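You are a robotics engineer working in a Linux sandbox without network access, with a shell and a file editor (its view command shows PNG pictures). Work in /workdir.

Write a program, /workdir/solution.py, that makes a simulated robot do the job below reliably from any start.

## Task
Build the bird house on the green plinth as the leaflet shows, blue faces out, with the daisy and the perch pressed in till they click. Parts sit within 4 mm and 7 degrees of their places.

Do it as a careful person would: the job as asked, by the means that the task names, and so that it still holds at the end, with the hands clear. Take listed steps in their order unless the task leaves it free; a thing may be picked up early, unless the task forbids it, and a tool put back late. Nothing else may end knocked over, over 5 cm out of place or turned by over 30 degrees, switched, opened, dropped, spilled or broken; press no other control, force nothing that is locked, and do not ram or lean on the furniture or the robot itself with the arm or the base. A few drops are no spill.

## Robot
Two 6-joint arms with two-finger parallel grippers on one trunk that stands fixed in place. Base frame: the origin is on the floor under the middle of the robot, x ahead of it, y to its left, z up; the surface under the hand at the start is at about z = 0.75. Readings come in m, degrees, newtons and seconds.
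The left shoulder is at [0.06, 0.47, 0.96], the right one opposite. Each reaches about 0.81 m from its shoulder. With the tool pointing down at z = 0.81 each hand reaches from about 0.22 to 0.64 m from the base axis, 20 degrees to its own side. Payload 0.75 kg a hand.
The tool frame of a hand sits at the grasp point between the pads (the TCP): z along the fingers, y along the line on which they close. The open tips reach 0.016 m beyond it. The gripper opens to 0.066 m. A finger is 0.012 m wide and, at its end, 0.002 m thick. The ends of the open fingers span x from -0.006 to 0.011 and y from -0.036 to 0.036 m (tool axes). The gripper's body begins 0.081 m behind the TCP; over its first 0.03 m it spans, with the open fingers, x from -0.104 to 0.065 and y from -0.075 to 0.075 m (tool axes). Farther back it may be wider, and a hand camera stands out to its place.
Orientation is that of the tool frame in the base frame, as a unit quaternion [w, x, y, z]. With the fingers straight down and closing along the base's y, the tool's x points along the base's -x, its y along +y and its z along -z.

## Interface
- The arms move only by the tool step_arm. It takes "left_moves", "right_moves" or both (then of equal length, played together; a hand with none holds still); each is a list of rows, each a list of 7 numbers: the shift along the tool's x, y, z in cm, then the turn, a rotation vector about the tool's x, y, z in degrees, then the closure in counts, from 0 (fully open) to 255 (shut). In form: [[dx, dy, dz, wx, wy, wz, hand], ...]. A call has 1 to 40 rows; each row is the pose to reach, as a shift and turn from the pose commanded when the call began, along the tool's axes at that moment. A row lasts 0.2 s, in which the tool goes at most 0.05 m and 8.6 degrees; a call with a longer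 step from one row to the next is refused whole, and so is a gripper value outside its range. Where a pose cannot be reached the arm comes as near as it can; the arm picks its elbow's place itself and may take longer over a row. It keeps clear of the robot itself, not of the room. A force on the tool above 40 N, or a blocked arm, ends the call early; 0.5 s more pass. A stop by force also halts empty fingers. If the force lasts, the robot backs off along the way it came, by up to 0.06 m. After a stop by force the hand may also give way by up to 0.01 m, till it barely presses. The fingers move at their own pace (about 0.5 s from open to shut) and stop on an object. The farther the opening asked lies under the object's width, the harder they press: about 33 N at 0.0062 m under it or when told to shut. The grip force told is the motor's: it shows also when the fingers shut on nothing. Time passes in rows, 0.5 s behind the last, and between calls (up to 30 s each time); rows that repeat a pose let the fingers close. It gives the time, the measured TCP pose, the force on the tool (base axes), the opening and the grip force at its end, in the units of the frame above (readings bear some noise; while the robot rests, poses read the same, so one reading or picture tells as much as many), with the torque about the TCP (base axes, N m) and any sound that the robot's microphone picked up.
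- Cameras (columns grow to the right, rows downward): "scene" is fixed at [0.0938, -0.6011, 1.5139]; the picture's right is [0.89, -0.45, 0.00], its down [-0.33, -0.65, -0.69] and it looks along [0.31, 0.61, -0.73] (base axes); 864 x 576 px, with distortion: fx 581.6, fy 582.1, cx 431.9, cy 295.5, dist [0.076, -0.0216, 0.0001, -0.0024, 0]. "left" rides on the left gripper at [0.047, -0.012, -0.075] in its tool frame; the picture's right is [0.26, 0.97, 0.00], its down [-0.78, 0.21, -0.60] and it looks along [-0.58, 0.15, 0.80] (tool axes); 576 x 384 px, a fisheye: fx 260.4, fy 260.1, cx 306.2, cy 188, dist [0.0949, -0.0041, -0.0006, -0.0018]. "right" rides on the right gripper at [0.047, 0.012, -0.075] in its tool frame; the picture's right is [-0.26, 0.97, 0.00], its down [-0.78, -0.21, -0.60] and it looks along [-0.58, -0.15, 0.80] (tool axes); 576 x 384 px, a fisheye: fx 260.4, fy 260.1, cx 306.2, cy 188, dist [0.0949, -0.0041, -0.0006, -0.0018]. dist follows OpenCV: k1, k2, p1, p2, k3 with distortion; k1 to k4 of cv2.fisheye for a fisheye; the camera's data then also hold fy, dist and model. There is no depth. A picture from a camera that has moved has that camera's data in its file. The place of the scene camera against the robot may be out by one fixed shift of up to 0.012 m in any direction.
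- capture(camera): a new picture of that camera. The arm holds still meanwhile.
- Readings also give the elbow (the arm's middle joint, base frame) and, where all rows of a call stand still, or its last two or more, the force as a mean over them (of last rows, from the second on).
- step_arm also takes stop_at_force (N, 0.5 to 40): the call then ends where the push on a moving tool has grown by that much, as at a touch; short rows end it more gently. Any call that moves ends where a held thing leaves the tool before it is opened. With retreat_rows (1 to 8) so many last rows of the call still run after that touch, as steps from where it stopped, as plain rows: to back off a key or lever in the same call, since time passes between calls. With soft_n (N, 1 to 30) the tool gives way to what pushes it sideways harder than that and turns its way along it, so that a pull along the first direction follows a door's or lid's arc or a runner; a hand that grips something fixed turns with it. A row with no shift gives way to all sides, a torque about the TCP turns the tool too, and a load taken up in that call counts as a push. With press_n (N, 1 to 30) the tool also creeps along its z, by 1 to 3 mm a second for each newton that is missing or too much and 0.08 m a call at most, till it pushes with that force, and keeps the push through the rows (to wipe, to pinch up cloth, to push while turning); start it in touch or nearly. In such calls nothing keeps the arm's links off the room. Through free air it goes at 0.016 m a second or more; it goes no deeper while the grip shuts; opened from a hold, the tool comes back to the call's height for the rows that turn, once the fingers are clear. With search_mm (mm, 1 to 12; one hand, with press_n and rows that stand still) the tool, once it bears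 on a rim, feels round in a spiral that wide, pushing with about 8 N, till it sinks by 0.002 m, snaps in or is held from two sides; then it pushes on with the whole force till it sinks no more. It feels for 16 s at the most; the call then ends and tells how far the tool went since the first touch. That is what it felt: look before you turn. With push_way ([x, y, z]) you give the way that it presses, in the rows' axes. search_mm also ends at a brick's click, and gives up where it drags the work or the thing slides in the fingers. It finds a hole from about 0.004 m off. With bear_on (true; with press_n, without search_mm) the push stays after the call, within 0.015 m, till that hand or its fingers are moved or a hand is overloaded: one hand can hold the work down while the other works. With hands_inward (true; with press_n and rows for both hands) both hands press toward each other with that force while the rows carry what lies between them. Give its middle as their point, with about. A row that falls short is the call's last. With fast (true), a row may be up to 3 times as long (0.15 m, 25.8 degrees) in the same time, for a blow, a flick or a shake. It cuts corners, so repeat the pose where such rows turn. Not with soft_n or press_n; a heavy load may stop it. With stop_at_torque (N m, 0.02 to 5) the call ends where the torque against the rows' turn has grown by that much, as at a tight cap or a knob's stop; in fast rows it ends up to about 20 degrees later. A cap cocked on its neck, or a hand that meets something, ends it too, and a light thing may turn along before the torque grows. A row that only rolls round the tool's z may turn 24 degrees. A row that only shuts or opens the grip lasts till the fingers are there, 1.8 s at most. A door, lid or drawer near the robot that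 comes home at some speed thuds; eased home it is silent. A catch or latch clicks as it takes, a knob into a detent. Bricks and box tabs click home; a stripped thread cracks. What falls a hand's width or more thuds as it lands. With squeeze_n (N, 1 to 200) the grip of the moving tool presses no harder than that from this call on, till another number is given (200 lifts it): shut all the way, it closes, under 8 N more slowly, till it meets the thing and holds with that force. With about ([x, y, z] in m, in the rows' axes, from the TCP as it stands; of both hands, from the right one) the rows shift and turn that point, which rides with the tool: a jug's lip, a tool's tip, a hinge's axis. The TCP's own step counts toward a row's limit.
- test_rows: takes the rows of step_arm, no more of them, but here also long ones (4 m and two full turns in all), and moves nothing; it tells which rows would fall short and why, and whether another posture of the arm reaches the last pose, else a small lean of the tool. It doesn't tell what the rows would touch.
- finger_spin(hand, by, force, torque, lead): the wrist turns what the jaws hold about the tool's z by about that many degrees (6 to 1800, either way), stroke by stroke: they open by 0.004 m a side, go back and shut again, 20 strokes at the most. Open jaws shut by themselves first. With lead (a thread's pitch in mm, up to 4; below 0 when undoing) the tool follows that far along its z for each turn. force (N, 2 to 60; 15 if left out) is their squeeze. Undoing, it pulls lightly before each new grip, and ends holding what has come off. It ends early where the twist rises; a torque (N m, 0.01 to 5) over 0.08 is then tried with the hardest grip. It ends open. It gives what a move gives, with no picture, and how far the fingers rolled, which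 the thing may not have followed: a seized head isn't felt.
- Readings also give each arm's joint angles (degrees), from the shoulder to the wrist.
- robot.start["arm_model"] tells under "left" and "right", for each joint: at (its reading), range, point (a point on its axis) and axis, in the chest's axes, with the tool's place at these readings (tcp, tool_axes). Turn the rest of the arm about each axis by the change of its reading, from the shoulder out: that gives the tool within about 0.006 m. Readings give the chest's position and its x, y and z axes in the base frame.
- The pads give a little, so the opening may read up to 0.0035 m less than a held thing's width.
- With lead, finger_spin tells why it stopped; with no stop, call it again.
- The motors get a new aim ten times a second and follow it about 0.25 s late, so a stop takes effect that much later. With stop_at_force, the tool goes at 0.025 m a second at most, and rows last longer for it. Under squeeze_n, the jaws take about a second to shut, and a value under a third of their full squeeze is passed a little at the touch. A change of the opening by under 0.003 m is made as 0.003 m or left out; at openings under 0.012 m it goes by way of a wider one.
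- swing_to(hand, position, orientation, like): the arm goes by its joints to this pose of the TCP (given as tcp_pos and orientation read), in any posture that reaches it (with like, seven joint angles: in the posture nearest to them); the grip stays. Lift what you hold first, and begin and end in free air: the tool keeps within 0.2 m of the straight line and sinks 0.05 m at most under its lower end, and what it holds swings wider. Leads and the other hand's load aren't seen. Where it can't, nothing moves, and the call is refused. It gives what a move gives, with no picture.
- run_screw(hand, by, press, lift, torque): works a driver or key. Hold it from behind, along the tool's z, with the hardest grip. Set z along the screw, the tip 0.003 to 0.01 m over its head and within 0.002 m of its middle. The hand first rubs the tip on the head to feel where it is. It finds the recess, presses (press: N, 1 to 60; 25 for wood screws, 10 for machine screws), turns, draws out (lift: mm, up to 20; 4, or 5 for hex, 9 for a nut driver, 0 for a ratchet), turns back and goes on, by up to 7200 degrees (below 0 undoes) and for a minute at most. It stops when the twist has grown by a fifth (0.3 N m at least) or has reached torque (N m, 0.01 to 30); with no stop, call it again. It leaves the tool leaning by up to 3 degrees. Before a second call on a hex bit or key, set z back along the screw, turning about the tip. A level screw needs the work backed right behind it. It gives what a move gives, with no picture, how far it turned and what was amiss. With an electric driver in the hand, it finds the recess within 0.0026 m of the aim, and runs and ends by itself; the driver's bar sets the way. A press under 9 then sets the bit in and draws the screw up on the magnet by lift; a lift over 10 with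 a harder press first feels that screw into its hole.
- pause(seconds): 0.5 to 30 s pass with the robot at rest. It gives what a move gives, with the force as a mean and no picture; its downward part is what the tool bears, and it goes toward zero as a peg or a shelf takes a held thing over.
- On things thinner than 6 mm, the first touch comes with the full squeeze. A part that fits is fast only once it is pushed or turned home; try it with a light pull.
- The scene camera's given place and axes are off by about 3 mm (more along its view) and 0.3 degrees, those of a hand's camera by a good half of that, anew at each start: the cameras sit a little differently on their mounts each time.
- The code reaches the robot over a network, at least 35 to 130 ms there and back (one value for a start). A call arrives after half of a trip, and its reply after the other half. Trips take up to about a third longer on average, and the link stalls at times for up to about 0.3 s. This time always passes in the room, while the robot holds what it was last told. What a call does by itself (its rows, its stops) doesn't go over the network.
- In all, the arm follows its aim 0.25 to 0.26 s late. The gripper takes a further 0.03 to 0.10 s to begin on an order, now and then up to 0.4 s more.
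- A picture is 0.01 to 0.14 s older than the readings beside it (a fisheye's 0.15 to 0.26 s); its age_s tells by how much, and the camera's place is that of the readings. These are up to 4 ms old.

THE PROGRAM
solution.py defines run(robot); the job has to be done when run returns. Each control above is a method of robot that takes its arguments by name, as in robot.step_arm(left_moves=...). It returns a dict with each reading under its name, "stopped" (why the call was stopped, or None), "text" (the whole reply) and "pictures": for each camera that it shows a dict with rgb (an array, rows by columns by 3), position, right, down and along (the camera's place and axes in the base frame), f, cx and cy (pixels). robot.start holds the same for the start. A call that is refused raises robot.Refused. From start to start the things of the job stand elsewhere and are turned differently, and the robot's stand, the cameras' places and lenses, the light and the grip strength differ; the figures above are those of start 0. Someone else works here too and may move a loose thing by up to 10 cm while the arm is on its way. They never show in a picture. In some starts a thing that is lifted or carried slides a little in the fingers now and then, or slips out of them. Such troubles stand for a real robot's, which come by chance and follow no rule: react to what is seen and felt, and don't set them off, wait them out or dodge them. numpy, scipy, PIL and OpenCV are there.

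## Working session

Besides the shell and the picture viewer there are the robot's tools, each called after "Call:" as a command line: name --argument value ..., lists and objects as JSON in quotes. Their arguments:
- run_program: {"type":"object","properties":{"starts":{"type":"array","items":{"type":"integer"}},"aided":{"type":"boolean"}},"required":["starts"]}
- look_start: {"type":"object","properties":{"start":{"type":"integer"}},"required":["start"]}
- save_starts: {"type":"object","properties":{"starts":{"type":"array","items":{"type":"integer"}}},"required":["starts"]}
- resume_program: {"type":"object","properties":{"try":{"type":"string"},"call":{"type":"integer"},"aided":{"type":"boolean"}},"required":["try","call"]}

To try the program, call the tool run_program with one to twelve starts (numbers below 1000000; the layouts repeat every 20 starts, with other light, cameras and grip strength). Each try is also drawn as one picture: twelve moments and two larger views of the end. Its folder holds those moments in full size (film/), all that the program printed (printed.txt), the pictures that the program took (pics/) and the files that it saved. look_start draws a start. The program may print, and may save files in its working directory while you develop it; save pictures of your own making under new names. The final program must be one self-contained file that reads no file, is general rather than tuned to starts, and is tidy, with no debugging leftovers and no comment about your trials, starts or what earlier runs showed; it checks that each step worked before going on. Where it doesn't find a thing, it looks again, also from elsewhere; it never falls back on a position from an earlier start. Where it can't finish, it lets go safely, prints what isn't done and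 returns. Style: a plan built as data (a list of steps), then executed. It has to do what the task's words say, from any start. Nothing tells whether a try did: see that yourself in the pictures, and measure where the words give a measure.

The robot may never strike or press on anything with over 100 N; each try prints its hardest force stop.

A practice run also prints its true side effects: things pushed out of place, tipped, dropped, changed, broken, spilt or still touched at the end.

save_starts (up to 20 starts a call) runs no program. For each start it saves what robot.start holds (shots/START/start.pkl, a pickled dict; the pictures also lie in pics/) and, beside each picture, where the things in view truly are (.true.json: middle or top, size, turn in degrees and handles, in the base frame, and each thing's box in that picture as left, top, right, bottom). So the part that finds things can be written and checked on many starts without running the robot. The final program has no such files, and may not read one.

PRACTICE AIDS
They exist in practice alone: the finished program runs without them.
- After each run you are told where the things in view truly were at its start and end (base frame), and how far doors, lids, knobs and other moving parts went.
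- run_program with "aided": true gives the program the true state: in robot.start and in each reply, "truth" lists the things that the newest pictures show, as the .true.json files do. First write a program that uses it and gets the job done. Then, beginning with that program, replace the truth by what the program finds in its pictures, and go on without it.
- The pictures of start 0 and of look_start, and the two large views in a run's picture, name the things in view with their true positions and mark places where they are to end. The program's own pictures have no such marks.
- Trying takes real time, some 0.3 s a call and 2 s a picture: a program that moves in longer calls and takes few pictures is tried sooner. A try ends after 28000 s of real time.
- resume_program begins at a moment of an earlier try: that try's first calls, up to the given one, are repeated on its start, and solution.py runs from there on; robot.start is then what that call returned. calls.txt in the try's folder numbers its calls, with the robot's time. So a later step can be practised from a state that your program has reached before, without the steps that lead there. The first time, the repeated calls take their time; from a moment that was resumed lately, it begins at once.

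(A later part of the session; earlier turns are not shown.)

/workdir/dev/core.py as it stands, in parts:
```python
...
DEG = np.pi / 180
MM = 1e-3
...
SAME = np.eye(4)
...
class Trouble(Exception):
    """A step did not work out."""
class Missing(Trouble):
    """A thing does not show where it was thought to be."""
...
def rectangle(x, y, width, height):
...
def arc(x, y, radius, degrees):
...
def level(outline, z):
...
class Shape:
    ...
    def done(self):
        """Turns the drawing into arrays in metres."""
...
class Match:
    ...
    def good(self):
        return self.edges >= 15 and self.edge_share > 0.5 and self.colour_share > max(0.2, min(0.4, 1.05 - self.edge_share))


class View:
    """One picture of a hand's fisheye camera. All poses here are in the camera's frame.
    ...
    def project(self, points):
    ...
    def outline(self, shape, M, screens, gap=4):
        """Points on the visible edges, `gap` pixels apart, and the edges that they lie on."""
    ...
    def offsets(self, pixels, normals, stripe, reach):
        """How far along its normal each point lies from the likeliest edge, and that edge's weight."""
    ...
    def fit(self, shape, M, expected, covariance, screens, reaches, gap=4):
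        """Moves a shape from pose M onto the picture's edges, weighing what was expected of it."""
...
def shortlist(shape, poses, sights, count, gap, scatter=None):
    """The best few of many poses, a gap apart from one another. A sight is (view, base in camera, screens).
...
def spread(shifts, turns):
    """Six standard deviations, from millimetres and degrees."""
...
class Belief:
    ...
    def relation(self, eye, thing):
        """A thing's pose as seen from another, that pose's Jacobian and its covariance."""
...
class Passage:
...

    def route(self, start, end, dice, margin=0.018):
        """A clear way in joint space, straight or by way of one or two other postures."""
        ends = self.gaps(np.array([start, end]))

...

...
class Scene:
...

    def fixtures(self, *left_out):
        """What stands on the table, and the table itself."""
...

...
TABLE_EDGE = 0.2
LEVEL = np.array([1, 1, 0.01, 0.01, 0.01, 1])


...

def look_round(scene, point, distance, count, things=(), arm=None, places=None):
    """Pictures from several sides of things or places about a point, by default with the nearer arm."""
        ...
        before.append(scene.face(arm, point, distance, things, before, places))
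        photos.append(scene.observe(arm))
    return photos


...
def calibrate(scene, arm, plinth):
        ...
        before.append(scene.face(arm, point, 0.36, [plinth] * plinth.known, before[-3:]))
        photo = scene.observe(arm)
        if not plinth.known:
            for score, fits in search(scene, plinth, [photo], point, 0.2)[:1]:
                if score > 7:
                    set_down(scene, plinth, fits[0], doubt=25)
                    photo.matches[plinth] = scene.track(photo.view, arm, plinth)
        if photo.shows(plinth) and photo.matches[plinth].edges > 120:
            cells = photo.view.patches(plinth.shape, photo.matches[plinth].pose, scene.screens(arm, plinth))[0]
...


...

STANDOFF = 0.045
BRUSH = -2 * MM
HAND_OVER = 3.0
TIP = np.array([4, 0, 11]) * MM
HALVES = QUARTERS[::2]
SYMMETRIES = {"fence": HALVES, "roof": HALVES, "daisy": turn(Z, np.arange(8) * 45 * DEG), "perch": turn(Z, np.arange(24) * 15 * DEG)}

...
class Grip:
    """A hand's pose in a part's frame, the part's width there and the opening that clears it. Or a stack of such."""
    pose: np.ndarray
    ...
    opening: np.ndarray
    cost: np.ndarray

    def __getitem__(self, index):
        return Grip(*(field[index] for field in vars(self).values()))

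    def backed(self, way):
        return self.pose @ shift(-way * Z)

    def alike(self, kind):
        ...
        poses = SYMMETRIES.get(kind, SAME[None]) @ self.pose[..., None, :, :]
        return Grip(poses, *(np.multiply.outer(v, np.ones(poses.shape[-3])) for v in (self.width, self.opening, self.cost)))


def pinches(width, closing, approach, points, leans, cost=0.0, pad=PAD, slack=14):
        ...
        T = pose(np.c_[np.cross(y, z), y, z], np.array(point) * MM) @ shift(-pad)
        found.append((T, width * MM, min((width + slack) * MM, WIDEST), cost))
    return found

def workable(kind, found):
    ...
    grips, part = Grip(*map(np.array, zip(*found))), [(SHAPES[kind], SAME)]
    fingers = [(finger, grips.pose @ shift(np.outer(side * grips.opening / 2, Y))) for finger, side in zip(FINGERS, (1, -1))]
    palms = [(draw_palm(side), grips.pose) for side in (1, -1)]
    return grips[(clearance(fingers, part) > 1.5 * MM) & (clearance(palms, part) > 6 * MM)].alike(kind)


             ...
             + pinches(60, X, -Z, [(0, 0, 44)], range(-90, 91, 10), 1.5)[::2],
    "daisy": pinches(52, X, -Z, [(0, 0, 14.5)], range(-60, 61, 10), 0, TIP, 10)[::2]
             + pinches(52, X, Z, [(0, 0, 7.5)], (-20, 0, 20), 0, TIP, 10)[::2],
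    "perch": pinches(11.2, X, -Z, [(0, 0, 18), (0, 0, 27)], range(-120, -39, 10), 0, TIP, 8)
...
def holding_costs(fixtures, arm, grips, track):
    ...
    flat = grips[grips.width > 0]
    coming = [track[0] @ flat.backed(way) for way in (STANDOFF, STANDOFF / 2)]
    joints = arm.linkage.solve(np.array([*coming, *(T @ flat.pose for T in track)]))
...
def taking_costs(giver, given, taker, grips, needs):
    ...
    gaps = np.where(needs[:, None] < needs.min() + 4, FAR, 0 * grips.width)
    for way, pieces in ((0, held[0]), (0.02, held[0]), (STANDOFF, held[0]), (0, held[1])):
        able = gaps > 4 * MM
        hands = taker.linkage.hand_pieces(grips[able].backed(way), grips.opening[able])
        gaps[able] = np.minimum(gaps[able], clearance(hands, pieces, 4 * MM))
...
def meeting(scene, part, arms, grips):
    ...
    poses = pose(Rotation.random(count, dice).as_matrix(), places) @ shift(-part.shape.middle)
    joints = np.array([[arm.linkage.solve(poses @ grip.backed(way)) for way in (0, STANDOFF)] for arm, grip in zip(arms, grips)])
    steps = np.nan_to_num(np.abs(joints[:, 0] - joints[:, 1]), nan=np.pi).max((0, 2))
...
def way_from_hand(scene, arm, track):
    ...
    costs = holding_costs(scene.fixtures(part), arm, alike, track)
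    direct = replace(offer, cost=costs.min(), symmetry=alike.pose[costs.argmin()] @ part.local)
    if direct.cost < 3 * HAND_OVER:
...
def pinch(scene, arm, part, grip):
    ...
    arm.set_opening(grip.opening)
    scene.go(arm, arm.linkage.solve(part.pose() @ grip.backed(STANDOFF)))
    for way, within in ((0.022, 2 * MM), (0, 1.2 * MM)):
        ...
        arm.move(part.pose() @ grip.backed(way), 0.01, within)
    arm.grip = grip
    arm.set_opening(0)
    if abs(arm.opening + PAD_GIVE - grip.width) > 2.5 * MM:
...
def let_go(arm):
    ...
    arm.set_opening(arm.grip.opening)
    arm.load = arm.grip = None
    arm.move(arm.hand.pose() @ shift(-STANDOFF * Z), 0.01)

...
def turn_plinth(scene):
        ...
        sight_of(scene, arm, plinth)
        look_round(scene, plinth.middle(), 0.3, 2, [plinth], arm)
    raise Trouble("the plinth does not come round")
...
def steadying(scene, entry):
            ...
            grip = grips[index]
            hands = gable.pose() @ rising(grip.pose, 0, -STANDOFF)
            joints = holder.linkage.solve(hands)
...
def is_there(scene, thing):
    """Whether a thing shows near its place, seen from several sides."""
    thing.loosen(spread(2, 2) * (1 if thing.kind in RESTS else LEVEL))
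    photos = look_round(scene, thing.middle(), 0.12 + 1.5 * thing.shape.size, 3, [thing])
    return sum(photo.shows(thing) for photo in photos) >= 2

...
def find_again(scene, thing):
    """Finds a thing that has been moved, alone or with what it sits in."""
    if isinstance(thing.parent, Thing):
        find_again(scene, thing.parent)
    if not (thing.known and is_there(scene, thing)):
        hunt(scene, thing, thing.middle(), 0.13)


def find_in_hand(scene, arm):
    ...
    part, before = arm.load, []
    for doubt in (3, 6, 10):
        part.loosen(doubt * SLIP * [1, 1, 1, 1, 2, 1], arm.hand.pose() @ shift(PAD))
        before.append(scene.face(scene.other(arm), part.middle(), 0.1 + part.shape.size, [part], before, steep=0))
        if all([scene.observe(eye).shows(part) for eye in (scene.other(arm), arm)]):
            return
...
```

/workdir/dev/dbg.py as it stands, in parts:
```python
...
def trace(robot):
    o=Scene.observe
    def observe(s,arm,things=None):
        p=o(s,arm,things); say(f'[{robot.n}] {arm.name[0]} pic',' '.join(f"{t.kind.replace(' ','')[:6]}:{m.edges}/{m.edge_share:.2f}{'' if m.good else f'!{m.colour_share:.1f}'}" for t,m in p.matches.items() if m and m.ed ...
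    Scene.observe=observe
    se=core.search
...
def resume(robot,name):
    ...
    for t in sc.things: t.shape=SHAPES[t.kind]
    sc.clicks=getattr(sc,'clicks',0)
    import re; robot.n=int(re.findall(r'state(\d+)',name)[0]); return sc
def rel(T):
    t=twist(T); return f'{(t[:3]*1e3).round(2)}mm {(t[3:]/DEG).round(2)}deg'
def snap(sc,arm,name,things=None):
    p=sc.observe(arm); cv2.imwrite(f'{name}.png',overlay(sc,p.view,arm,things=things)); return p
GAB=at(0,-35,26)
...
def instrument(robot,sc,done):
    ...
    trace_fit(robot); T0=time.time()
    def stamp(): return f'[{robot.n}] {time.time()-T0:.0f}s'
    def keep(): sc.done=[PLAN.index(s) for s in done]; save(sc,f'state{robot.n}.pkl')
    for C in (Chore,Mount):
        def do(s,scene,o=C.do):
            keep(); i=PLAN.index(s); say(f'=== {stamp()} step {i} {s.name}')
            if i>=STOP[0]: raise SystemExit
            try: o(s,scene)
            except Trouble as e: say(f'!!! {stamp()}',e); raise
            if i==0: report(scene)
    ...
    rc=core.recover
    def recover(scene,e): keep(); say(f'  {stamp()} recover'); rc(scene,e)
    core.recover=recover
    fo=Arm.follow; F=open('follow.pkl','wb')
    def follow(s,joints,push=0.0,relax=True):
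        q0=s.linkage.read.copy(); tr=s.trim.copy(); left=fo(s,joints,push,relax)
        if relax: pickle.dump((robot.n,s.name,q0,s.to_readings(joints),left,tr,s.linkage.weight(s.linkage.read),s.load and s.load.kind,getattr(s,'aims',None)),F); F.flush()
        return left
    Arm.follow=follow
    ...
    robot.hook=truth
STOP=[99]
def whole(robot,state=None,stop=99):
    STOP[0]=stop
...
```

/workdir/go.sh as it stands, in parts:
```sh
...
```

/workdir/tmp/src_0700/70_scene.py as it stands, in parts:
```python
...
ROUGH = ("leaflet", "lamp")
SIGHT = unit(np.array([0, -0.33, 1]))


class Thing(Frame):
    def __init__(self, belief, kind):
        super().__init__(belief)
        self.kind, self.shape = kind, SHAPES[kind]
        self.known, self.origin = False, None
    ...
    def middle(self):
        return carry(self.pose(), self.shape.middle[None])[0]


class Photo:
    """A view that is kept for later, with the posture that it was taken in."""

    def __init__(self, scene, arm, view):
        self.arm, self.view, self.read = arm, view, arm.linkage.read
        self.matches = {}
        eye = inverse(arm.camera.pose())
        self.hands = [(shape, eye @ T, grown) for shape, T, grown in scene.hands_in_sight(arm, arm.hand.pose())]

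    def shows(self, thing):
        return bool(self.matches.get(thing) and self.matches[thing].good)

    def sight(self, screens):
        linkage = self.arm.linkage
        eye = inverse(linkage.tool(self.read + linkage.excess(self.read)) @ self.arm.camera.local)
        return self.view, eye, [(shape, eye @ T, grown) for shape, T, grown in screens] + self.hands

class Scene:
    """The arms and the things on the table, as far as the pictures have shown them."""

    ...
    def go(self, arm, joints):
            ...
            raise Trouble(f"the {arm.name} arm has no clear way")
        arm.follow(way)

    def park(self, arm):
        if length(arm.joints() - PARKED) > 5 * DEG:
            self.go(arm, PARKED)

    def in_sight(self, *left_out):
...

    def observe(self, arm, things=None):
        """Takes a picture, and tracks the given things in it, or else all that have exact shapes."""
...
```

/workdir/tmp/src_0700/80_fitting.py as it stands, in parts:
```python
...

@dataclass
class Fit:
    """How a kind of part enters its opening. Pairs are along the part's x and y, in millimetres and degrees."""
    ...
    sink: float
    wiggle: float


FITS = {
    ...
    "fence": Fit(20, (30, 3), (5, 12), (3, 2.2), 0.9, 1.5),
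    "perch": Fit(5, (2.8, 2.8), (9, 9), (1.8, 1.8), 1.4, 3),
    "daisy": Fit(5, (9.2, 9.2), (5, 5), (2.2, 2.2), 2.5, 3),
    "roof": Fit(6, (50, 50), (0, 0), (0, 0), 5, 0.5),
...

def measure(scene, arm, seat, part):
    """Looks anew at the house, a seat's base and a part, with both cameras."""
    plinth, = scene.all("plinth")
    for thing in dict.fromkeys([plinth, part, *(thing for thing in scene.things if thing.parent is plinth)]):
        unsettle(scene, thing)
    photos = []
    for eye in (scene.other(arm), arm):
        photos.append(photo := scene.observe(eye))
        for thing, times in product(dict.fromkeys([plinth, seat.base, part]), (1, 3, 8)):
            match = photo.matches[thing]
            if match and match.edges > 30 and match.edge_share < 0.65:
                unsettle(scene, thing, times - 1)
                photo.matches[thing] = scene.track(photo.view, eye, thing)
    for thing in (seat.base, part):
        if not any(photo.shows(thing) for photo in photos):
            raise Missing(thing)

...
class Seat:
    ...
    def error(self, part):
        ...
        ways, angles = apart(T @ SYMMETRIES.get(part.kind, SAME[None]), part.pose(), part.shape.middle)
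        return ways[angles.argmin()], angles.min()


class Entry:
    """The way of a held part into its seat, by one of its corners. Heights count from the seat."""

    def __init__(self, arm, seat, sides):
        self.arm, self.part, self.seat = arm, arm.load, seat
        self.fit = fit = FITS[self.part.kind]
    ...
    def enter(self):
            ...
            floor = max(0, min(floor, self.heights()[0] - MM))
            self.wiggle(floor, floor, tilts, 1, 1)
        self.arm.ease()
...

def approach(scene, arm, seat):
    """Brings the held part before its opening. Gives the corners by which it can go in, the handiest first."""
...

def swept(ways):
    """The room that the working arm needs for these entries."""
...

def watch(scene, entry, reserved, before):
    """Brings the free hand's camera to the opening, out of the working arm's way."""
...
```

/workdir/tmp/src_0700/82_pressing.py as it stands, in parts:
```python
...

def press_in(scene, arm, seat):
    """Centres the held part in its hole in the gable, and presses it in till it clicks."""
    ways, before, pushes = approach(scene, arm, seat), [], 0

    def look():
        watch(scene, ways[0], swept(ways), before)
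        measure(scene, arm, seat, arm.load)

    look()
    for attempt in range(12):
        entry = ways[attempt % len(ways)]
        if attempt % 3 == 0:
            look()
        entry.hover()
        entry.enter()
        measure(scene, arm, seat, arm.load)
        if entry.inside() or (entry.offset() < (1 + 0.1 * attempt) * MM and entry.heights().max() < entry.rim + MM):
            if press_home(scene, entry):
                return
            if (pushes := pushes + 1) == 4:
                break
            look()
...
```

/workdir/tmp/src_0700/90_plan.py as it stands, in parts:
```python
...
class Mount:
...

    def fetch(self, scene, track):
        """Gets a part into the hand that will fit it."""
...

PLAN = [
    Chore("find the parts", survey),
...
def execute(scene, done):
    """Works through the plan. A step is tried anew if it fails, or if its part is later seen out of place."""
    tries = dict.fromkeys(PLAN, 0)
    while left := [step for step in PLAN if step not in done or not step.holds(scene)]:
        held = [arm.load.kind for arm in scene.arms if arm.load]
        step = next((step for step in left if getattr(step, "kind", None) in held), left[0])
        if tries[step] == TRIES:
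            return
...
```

```bash
cd /workdir && python3 - <<'P'
import sys,re; sys.path.insert(0,'tmp'); from ed import sub
# ---------------- vision
sub('30','''        return self.edges >= 15 and self.edge_share > 0.5 and self.colour_share > max(0.2, min(0.4, 1.05 - self.edge_share))
''','''        plain = self.edges > 35 and self.edge_share > 0.72
        return plain or (self.edges >= 15 and self.edge_share > 0.5 and self.colour_share > np.clip(1.05 - self.edge_share, 0.2, 0.4))
''')
# ---------------- scene
sub('70','''SIGHT = unit(np.array([0, -0.33, 1]))
''','''SIGHT = unit(np.array([0, -0.33, 1]))
LEVEL = np.array([1, 1, 0.01, 0.01, 0.01, 1])
# How far a touch moves a thing: in the fingers, on the table, and in a seat or rack.
SLIP = spread([1, 0.2, 1], [0.35, 1.5, 0.35])
SLIDE = spread(1.5, 0.7) * LEVEL
PLAY = spread([0.15, 0.15, 0.6], [0.4, 0.4, 0.3])
''')
sub('72','LEVEL = np.array([1, 1, 0.01, 0.01, 0.01, 1])\n','')
sub('70','''        return carry(self.pose(), self.shape.middle[None])[0]

''','''        return carry(self.pose(), self.shape.middle[None])[0]

    def bases(self):
        """The things that this one sits in, from the lowest up."""
        return [*self.parent.bases(), self.parent] if isinstance(self.parent, Thing) else []

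    def unsettle(self, times=1.0):
        """Allows for what a touch may have done."""
        if isinstance(self.parent.parent, Linkage):
            self.loosen(times * SLIP, self.parent.pose() @ shift(PAD))
        elif self.bases():
            self.loosen(times * PLAY)
        else:
            self.loosen(times * (spread(1, 1) if self.kind in RESTS else SLIDE))
        if self.kind == "daisy":
            self.loosen(times * spread(0, [0, 0, 2]))

''')
sub('70','''class Scene:
''','''def shown(photos, thing):
    """Whether pictures bear out a thing's pose: one does, and the others do not speak against it."""
    matches = [photo.matches[thing] for photo in photos if photo.matches.get(thing)]
    return any(match.good for match in matches) and sum(match.edges * (match.edge_share - 0.42) for match in matches) > 0


class Scene:
''')
sub('70','''        arm.follow(way)

    def park''','''        arm.follow(way)
        if arm.adrift:
            arm.anchor()
            arm.move(arm.linkage.tool(joints))

    def park''')
s=open('src/70_scene.py').read(); i=s.index('    def observe(')
open('src/70_scene.py','w').write(s[:i]+'''    def observe(self, arms, doubtful=()):
        """Takes a picture with each arm and tracks all things of exact shape. The doubtful are sought more widely."""
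        self.call("pause", seconds=1)
        photos = [Photo(self, arm, View(self.robot.capture(camera=arm.name)["pictures"][arm.name], arm.cast)) for arm in arms]
        doubtful = [each for thing in doubtful for each in (*thing.bases(), thing)]
        for thing in dict.fromkeys(doubtful + self.things):
            if thing.known and thing.kind not in ROUGH:
                if thing in doubtful:
                    self.seek(photos, thing)
                for photo in photos:
                    if thing not in photo.matches:
                        self.learn(photo, thing, self.match(photo, thing))
        return photos

    def seek(self, photos, thing):
        """Doubts a thing's place more and more till it shows plainly. Keeps the best fit and the doubt that it took."""
        sure, fits = self.belief.covariance, []
        shaky = [thing] + [base for base in thing.bases() if not shown(photos, base)]
        for penalty, doubt in enumerate((0, 3, 8)):
            self.belief.covariance = sure.copy()
            for each in shaky:
                each.unsettle(doubt)
            matches = [(photo, match) for photo in photos if (match := self.match(photo, thing))]
            fits += [(match.score - penalty, photo, match, self.belief.covariance) for photo, match in matches if match.good]
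            if sum(match.edges * (0.65 - match.edge_share) for _, match in matches) < 3:
                break
        self.belief.covariance = sure
        if fits:
            _, photo, match, self.belief.covariance = max(fits, key=lambda fit: fit[0])
            self.learn(photo, thing, match)

    def match(self, photo, thing):
        """Fits a thing near where it is expected."""
        view, shape = photo.view, thing.shape
        expected, _, covariance = self.belief.relation(photo.arm.camera, thing)
        screens, gap = self.screens(photo.arm, thing), 2 if shape.round else 4
        points = view.outline(shape, expected, screens, 2 * gap)[0]
        if len(points) < 8:
            return None
        covariance = covariance + np.diag(spread(0.02, 0.01) ** 2)

        def guesses(count):
            return expected @ motion(self.dice.multivariate_normal(np.zeros(6), covariance, count))

        blur, starts = np.percentile(length(view.project(carry(guesses(40), points)).std(0)), 80), [expected]
        if blur > 2.5:
            starts += [*shortlist(shape, guesses(int(min(200 * blur, 5000)) + 500), [(view, SAME, screens)], 4, 0.003 + 0.04 * shape.size)]
        reaches = (5, 3.5, 2.5, 2) if blur > 1.2 else (3, 2)
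        return max((view.fit(shape, M, expected, covariance, screens, reaches, gap) for M in starts), key=lambda match: match.score)

    def learn(self, photo, thing, match):
        photo.matches[thing] = match
        if match and match.good:
            self.belief.update(photo.arm.camera, thing, match.pose, match.information, match.gradient)
''')
sub('72','''def look_round(scene, point, distance, count, things=(), arm=None, places=None):''','''def look_round(scene, point, distance, count, things=(), arm=None, places=None, doubtful=()):''')
sub('72','photos.append(scene.observe(arm))','photos += scene.observe([arm], doubtful)')
sub('74','photo = scene.observe(arm)','photo, = scene.observe([arm])')
sub('74','photo.matches[plinth] = scene.track(photo.view, arm, plinth)','scene.learn(photo, plinth, scene.match(photo, plinth))')
sub('78','''    photo = scene.observe(arm)
    if not photo.shows(part):
        part.loosen(spread(4, 4))
        photo.matches[part] = scene.track(photo.view, arm, part)
    if not photo.shows(part):
        raise Missing(part)
''','''    if not shown(scene.observe([arm], [part]), part):
        raise Missing(part)
''')
# ---------------- grips with their own standoff
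sub('76','STANDOFF = 0.045\n','STANDOFFS = np.array([0.045, 0.06, 0.075, 0.09])\n')
sub('76','''    """A hand's pose in a part's frame, the part's width there and the opening that clears it. Or a stack of such."""''',
'''    """A hand's pose in a part's frame and the part's width there, or a stack of such.

    With the opening the fingers clear the part, and backed by the standoff they are free of it.
    """''')
sub('76','''    cost: np.ndarray

    def __getitem__''','''    standoff: np.ndarray
    cost: np.ndarray

    def __getitem__''')
sub('76','''    def backed(self, way):
        return self.pose @ shift(-way * Z)
''','''    def backed(self, way):
        return self.pose @ shift(np.multiply.outer(way, -Z))
''')
sub('76','for v in (self.width, self.opening, self.cost)))','for v in list(vars(self).values())[1:]))')
sub('76','min((width + slack) * MM, WIDEST), cost))','min((width + slack) * MM, WIDEST), STANDOFFS[0], cost))')
sub('76','''    fingers = [(finger, grips.pose @ shift(np.outer(side * grips.opening / 2, Y))) for finger, side in zip(FINGERS, (1, -1))]
    palms = [(draw_palm(side), grips.pose) for side in (1, -1)]
    return grips[(clearance(fingers, part) > 1.5 * MM) & (clearance(palms, part) > 6 * MM)].alike(kind)
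''','''
    def finger_gaps(way):
        across = np.outer(grips.opening / 2, Y)
        return clearance([(finger, grips.backed(way) @ shift(side * across)) for finger, side in zip(FINGERS, (1, -1))], part)

    grips.standoff = STANDOFFS[sum(finger_gaps(way) < 12 * MM for way in STANDOFFS[:-1])]
    palms = [(draw_palm(side), grips.pose) for side in (1, -1)]
    return grips[(finger_gaps(0) > 1.5 * MM) & (clearance(palms, part) > 6 * MM)].alike(kind)
''')
sub('76','''    "daisy": pinches(52, X, -Z, [(0, 0, 14.5)], range(-60, 61, 10), 0, TIP, 10)[::2]
             + pinches(52, X, Z, [(0, 0, 7.5)], (-20, 0, 20), 0, TIP, 10)[::2],''','''    "daisy": pinches(49, NOTCH, -Z, [(0, 0, 14.5)], range(-60, 61, 10), 0, TIP, 12)[::2]
             + pinches(49, NOTCH, Z, [(0, 0, 7.5)], (-20, 0, 20), 0, TIP, 12)[::2],''')
sub('76','HALVES = QUARTERS[::2]\n','NOTCH = turn(Z, 22.5 * DEG)[:3, 0]\nHALVES = QUARTERS[::2]\n')
sub('76','for way in (STANDOFF, STANDOFF / 2)]','for way in (flat.standoff, flat.standoff / 2)]')
sub('76','''    for way, pieces in ((0, held[0]), (0.02, held[0]), (STANDOFF, held[0]), (0, held[1])):
        able = gaps > 4 * MM
        hands = taker.linkage.hand_pieces(grips[able].backed(way), grips.opening[able])''','''    for share, pieces in ((0, held[0]), (0.4, held[0]), (1, held[0]), (0, held[1])):
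        able = gaps > 4 * MM
        hands = taker.linkage.hand_pieces(grips[able].backed(share * grips.standoff[able]), grips.opening[able])''')
sub('76','for way in (0, STANDOFF)] for arm, grip','for way in (0, grip.standoff)] for arm, grip')
sub('78','grip.backed(STANDOFF)','grip.backed(grip.standoff)')
sub('78','''    arm.load = arm.grip = None
    arm.move(arm.hand.pose() @ shift(-STANDOFF * Z), 0.01)''','''    way, arm.load, arm.grip = arm.grip.standoff, None, None
    arm.move(arm.hand.pose() @ shift(-way * Z), 0.01)''')
sub('82','rising(grip.pose, 0, -STANDOFF)','rising(grip.pose, 0, -grip.standoff)')
sub('79','look_round(scene, plinth.middle(), 0.3, 2, [plinth], arm)','look_round(scene, plinth.middle(), 0.3, 2, [plinth], arm, doubtful=[plinth])')
# ---------------- routes that first get out of a tight spot
sub('65','''    def route(self, start, end, dice, margin=0.018):
        """A clear way in joint space, straight or by way of one or two other postures."""
        ends''','''    def way_out(self, joints):
        """The joint angles along the straight way that gets out of a tight spot best, from these on."""
        T, ways = self.linkage.tool(joints), []
        for direction in unit(np.array([*product((0, 1, -1), repeat=3)][1:])) @ T[:3, :3].T:
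            line = self.linkage.solve(shift(np.outer(np.arange(9) * 0.008, direction)) @ T)
            gaps = self.gaps(line)
            gaps[~np.logical_and.accumulate(gaps > gaps[0] - MM)] = -np.inf
            ways.append((gaps.max() + 0.01 * direction[2], line[:gaps.argmax() + 1]))
        return max(ways, key=lambda way: way[0])[1]

    def route(self, start, end, dice):
        """A clear way from one posture to another, or None."""
        if not np.isfinite(end).all():
            return None
        if (way := self.direct_route(start, end, dice)) is None:
            out, back = self.way_out(start), self.way_out(end)
            if (way := self.direct_route(out[-1], back[-1], dice)) is not None:
                return np.r_[out, way, back[::-1]]
        return way

    def direct_route(self, start, end, dice, margin=0.018):
        """A clear way in joint space, straight or by way of one or two other postures."""
        ends''')
P
grep -n STANDOFF src/*.py; cat > tmp/q15.py <<'P'
import sys; sys.path.insert(0,'tmp')
from ov import *
# rectified daisy, seated
run='runs/039_start41'; Pm=pics(run); sc=state(run,824); t=sc.all('daisy')[0]; arm=sc.arms[1]
v=View(pic(Pm[824]),arm.cast); M=inverse(arm.camera.pose())@t.pose(); print((inverse(M)[:3,3]*1e3).round(),rel(inverse(DAISY_HOLE)@t.local)); sh=t.shape
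g=sc.all('drilled gable')[0]
for z in (17,):
    P_,E=v.outline(sh,M,sc.screens(arm,t),1); px=v.project(carry(M,P_)); rad=unit(P_*[1,1,0]); d=(v.project(carry(M,P_+1e-4*rad))-px)/1e-4; n=unit(d)
    off,w=v.offsets(px,n,np.zeros(len(E),bool),4); r=length(P_[:,:2])*1e3; k=(abs(P_[:,2]*1e3-z)<.1)&(w>.3)
    for lo,hi in ((9,11),(26,28)): kk=k&(r>lo)&(r<hi); print(lo,kk.sum(),np.percentile(off[kk]/length(d[kk])*1e3,[20,50,80]))
P
./build.py && python3 tmp/q15.py
```

```text
src/76_grips.py:3:STANDOFFS = np.array([0.045, 0.06, 0.075, 0.09])
src/76_grips.py:42:        found.append((T, width * MM, min((width + slack) * MM, WIDEST), STANDOFFS[0], cost))
src/76_grips.py:54:    grips.standoff = STANDOFFS[sum(finger_gaps(way) < 12 * MM for way in STANDOFFS[:-1])]
2343 lines
[ 18. -30. 144.] [0.08 0.08 0.21]mm [ -0.1    0.15 134.4 ]deg
9 128 [0.05 0.17 0.3 ]
26 113 [0.02 0.17 0.28]
```

```bash
cd /workdir && python3 - <<'P'
import sys,re; sys.path.insert(0,'tmp'); from ed import sub
s=open('src/80_fitting.py').read(); i=s.index('SLIP = spread'); j=s.index('@dataclass\nclass Seat')
open('src/80_fitting.py','w').write(s[:i]+'''

def measure(scene, arm, seat, part):
    """Looks anew at the house, a seat's base and a part, with both cameras."""
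    plinth, = scene.all("plinth")
    for thing in [plinth, *(thing for thing in scene.things if thing.parent is plinth)]:
        thing.unsettle()
    if part is arm.load:
        part.unsettle(np.clip(length(part.local[:3, 3] - PAD) / 0.05, 0.3, 1))
    photos = scene.observe(scene.arms, [seat.base, part])
    for thing in (seat.base, part):
        if not shown(photos, thing):
            raise Missing(thing)


'''+s[j:])
sub('80','''    wiggle: float
''','''    wiggle: float
    sideways: float = 1.0
''')
sub('80','1.4, 3),','1.4, 3, 2),'); sub('80','2.5, 3),','2.5, 3, 1.5),')
sub('80','''        return ways[angles.argmin()], angles.min()
''','''        return ways[angles.argmin()], angles.min()

    def withdraw(self, arm):
        """Draws a held part straight back if it is in this seat or close before it."""
        place, clear = (inverse(self.pose()) @ arm.load.pose())[:3, 3], FITS[arm.load.kind].depth * MM + 0.025
        if length(place[:2]) < 0.02 and -0.02 < place[2] < clear - 0.005:
            arm.move(shift((clear - place[2]) * self.pose()[:3, 2]) @ arm.hand.pose(), 0.008)
''')
sub('80','self.wiggle(floor, floor, tilts, 1, 1)','self.wiggle(floor, floor, tilts, self.fit.sideways, 1)')
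s=open('src/80_fitting.py').read(); i=s.index('def approach('); j=s.index('def swept(')
open('src/80_fitting.py','w').write(s[:i]+'''def entries(scene, arm, seat):
    """The ways by which the held part can go in, the handiest first.

    A round part leads with its upper rim: the gable then rides up on it and centres itself.
    """
    options = [(sides, 0) for sides in product((1, -1), repeat=2)]
    if arm.load.kind in SNAPPING:
        up = np.arctan2(*seat.pose()[2, 1::-1]) / DEG
        options = [(arc(0, 0, np.sqrt(2), [up + angle])[0], abs(angle) / 30) for angle in (0, 20, -20, 60, -60, 120, -120, 180)]
    room, ways = Passage(arm, scene.fixtures(), arm.opening), []
    for sides, cost in options:
        postures = (way := Entry(arm, seat, sides)).postures()
        ways.append((cost + strain(postures).max() + 4 * np.exp(-room.gaps(postures[:2]).min().clip(-0.1) / 0.004), way))
    ways.sort(key=lambda way: way[0])
    if ways[0][0] > 50:
        raise Trouble(f"the {arm.load.kind} cannot be tilted over its place")
    return [way for cost, way in ways if cost < ways[0][0] + 1.5]


def approach(scene, entry):
    """Brings the held part before its opening."""
    if entry.offset() > 0.012 or entry.heights().min() > entry.rim + 0.03:
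        scene.go(entry.arm, entry.joints([entry.target(entry.rim + 0.02, 1, 1)])[0])


'''+s[j:])
s=open('src/80_fitting.py').read(); i=s.index('def watch(')
open('src/80_fitting.py','w').write(s[:i]+'''def watch(scene, ways, before):
    """Brings the free hand's camera to the opening, out of the working arm's way, and looks."""
    entry, arm = ways[0], ways[0].arm
    corners = level(rectangle(0, 0, *np.multiply(entry.fit.corner, 2) + 2), -1) * MM
    places = carry(np.array([entry.target(entry.rim + 3 * MM), entry.part.pose()]), corners).reshape(-1, 3)
    distance = 0.11 + 2 * length(entry.corner)
    before.append(scene.face(scene.other(arm), places.mean(0), distance, [entry.part], before, places, swept(ways), steep=0))
    measure(scene, arm, entry.seat, entry.part)


def insert(scene, arm, seat):
    """Works the held part into its seat on the plinth."""
    before = []
    approach(scene, entries(scene, arm, seat)[0])
    for attempt in range(10):
        if attempt % 3 == 0:
            watch(scene, entries(scene, arm, seat), before)
        ways = entries(scene, arm, seat)
        entry = ways[attempt % len(ways)]
        if not entry.inside() or (attempt % 2 == 0 and attempt):
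            entry.hover()
            entry.enter()
            measure(scene, arm, seat, arm.load)
        if entry.inside():
            entry.push_home()
            measure(scene, arm, seat, arm.load)
            if max(entry.heights().mean(), entry.offset()) < (3.8 if attempt else 3) * MM:
                return
    raise Trouble(f"the {arm.load.kind} does not go in")


def leave(scene, arm, seat):
    """Lets go of a part in its seat, and sees that it stays."""
    part = arm.load
    spin = heading(inverse(seat.pose()) @ part.pose()) * (part.kind in SNAPPING)
    part.put(seat.base, seat.pose() @ turn(Z, spin), spread(0.5, [0.7, 0.7, 3 if spin else 0.7]))
    let_go(arm)
    measure(scene, arm, seat, part)
''')
s=open('src/82_pressing.py').read(); i=s.index('def press_in(')
open('src/82_pressing.py','w').write(s[:i]+'''def press_in(scene, arm, seat):
    """Centres the held part in its hole in the gable, and presses it in till it clicks."""
    before, pushes = [], 0
    approach(scene, entries(scene, arm, seat)[0])
    watch(scene, entries(scene, arm, seat), before)
    for attempt in range(10):
        if attempt % 3 == 0:
            watch(scene, entries(scene, arm, seat), before)
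        ways = entries(scene, arm, seat)
        entry = ways[attempt % len(ways)]
        entry.hover()
        entry.enter()
        measure(scene, arm, seat, arm.load)
        if entry.inside() or (entry.offset() < (1.3 + 0.1 * attempt) * MM and entry.heights().mean() < entry.rim + 1.2 * MM):
            if press_home(scene, entry):
                return
            if (pushes := pushes + 1) == 3:
                break
            watch(scene, ways, before)
    raise Trouble(f"the {arm.load.kind} does not click in")
''')
# ---------------- recovery
sub('85','''    thing.loosen(spread(2, 2) * (1 if thing.kind in RESTS else LEVEL))
    photos = look_round(scene, thing.middle(), 0.12 + 1.5 * thing.shape.size, 3, [thing])
''','''    thing.unsettle(2)
    photos = look_round(scene, thing.middle(), 0.12 + 1.5 * thing.shape.size, 3, [thing], doubtful=[thing])
''')
sub('85','''    if isinstance(thing.parent, Thing):
        find_again(scene, thing.parent)
    if not (thing.known and is_there(scene, thing)):
        hunt(scene, thing, thing.middle(), 0.13)
''','''    if thing.known and is_there(scene, thing):
        return
    for base in thing.bases()[:1]:
        if not is_there(scene, base):
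            hunt(scene, base, base.middle(), 0.13)
        if thing.known and is_there(scene, thing):
            return
    if thing.kind not in SNAPPING or not thing.bases():
        hunt(scene, thing, thing.middle(), 0.13)
''')
sub('85','''    for doubt in (3, 6, 10):
        part.loosen(doubt * SLIP * [1, 1, 1, 1, 2, 1], arm.hand.pose() @ shift(PAD))
''','''    for doubt in (2, 5, 10):
        part.unsettle(doubt)
''')
sub('85','if all([scene.observe(eye).shows(part) for eye in (scene.other(arm), arm)]):','if all(photo.shows(part) for photo in scene.observe(scene.arms, [part])):')
# ---------------- plan
s=open('src/90_plan.py').read(); i=s.index('    def fetch('); j=s.index('PLAN = [')
open('src/90_plan.py','w').write(s[:i]+'''    def fetch(self, scene, seat):
        """Gets a part into the hand that will fit it. One that is partly in its seat is taken there."""
        depth, grips = FITS[self.kind].depth * MM, GRIPS[self.kind]
        track, part = rising(seat.pose(), 0, depth / 2, depth + 0.012), self.occupant(scene, depth + 0.01, 12 * DEG)
        if part and not scene.holder():
            costs = np.array([holding_costs(scene.fixtures(part), arm, grips, part.pose()[None]) for arm in scene.arms]) + grips.cost
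            side, *index = np.unravel_index(costs.argmin(), costs.shape)
            if costs.min() == np.inf:
                raise Trouble(f"no hand can get at the {self.kind}")
            take(scene, scene.arms[side], part, grips[tuple(index)])
        elif not scene.holder():
            fitted = [step.occupant(scene, 0.02, 12 * DEG) for step in PLAN if isinstance(step, Mount)]
            way = way_from_table(scene, [part for part in scene.all(self.kind) if part not in fitted], track)
            if way.part is None:
                raise Trouble(f"no hand can take the {self.kind}")
            pick_up(scene, way)
        for _ in range(5):
            way = way_from_hand(scene, scene.holder(), track)
            if way.cost == np.inf:
                break
            if way.next_grip is None:
                return way
            seat.withdraw(way.arm)
            hand_over(scene, way)
        raise Trouble(f"the hands find no grip that suits the {self.kind}")

    def do(self, scene):
        seat, part = self.seat(scene), self.occupant(scene, 0.02, 12 * DEG)
        if part and is_there(scene, part) and (self.holds(scene) or self.kind in SNAPPING):
            return
        way = self.fetch(scene, seat)
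        seat.local = seat.local @ way.symmetry
        way.arm.grip.cost += SETBACK
        self.fitting(scene, way.arm, seat)
        leave(scene, way.arm, seat)


'''+s[j:])
sub('90','''    tries = dict.fromkeys(PLAN, 0)
    while left := [step for step in PLAN if step not in done or not step.holds(scene)]:
        held = [arm.load.kind for arm in scene.arms if arm.load]
        step = next((step for step in left if getattr(step, "kind", None) in held), left[0])
''','''    tries, step = dict.fromkeys(PLAN, 0), None
    while left := [step for step in PLAN if step not in done or (tries[step] < TRIES and not step.holds(scene))]:
        step = step if step and scene.holder() else left[0]
''')
sub('70','''    def fixtures(self''','''    def holder(self):
        return next((arm for arm in self.arms if arm.load), None)

    def fixtures(self''')
sub('76','HAND_OVER = 3.0\n','# Costs: of passing a part to the other hand, and of trying again by a grip that has failed.\nHAND_OVER, SETBACK = 3.0, 4.0\n')
sub('76','direct = replace(offer, cost=costs.min(),','direct = replace(offer, cost=costs.min() + arm.grip.cost,')
sub('78','    arm.grip = grip\n','    arm.grip = replace(grip, cost=0.0)\n')
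# ---------------- dev hooks
sub('dev/dbg.py','''    def observe(s,arm,things=None):
        p=o(s,arm,things); say(f'[{robot.n}] {arm.name[0]} pic',' '.join(f"{t.kind.replace(' ','')[:6]}:{m.edges}/{m.edge_share:.2f}{'' if m.good else f'!{m.colour_share:.1f}'}" for t,m in p.matches.items() if m and m.edges>14)); return p
''','''    def observe(s,arms,doubtful=()):
        P_=o(s,arms,doubtful)
        for p in P_: say(f'[{robot.n}] {p.arm.name[0]} pic',' '.join(f"{t.kind.replace(' ','')[:6]}:{m.edges}/{m.edge_share:.2f}{'' if m.good else f'!{m.colour_share:.1f}'}" for t,m in p.matches.items() if m and m.edges>14))
        return P_
''')
sub('dev/dbg.py',"p=sc.observe(arm); cv2","p,=sc.observe([arm]); cv2")
sub('dev/dbg.py',"    sc.clicks=getattr(sc,'clicks',0)\n","""    sc.clicks=getattr(sc,'clicks',0)
    for a in sc.arms:
        a.adrift=getattr(a,'adrift',False)
        if a.grip and not hasattr(a.grip,'standoff'): g=a.grip; a.grip=Grip(g.pose,g.width,g.opening,.045,0.)
""")
sub('dev/dbg.py',"    def stamp(): return f'[{robot.n}] {time.time()-T0:.0f}s'","    def stamp(): return f'[{robot.n}] {time.time()-T0:.0f}s'\n    sc.cpu=time.process_time()")
sub('dev/dbg.py',"say(f'=== {stamp()} step {i} {s.name}')\n            if i>=STOP[0]: raise SystemExit","say(f'=== {stamp()} step {i} {s.name} cpu {time.process_time():.0f}')\n            if i>=STOP[0] or len(FAILS)>=MAXFAIL[0]: raise SystemExit")
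sub('dev/dbg.py',"except Trouble as e: say(f'!!! {stamp()}',e); raise","except Trouble as e: say(f'!!! {stamp()}',e); FAILS.append(i); raise")
sub('dev/dbg.py',"STOP=[99]\n","STOP=[99]; FAILS=[]; MAXFAIL=[5]\n")
sub('dev/dbg.py',"def recover(scene,e): keep(); say(f'  {stamp()} recover'); rc(scene,e)","""def recover(scene,e):
        keep(); say(f'  {stamp()} recover')
        try: rc(scene,e)
        except Trouble as e2:
            say(f'!!! {stamp()} recovering',e2); FAILS.extend([-1,-1])
            if len(FAILS)>=MAXFAIL[0]: raise SystemExit
            raise""")
P
cat > dev/full.py <<'P'
import sys,os
PRE='numpy' in sys.modules
os.environ['OPENBLAS_NUM_THREADS']='1'
from dbg import *
STATE,STOP_=None,99
def run(robot): say('numpy preloaded',PRE); whole(robot,STATE,STOP_)
P
./go.sh 039_start24 582 12 && python3 tmp/p7.py 0 0 17 2>&1 | tail -30
```

```text
2361 lines
 0 (0.37 +0.05 -16) po1l po1l po1l po1l wa1l wa2l pl1l dr1l pe5rw16 da5r fe2rw6 fe3rw60 ro1r 
17 (0.35 +0.00  -2) po1l po1l po1l po1l wa1l wa2l pl1l dr1l pe17rw49>w11>w16 da8r fe2rw6 fe3rw60 ro1r 
```

```bash
cd /workdir && ./go.sh
```

```text
2361 lines
```

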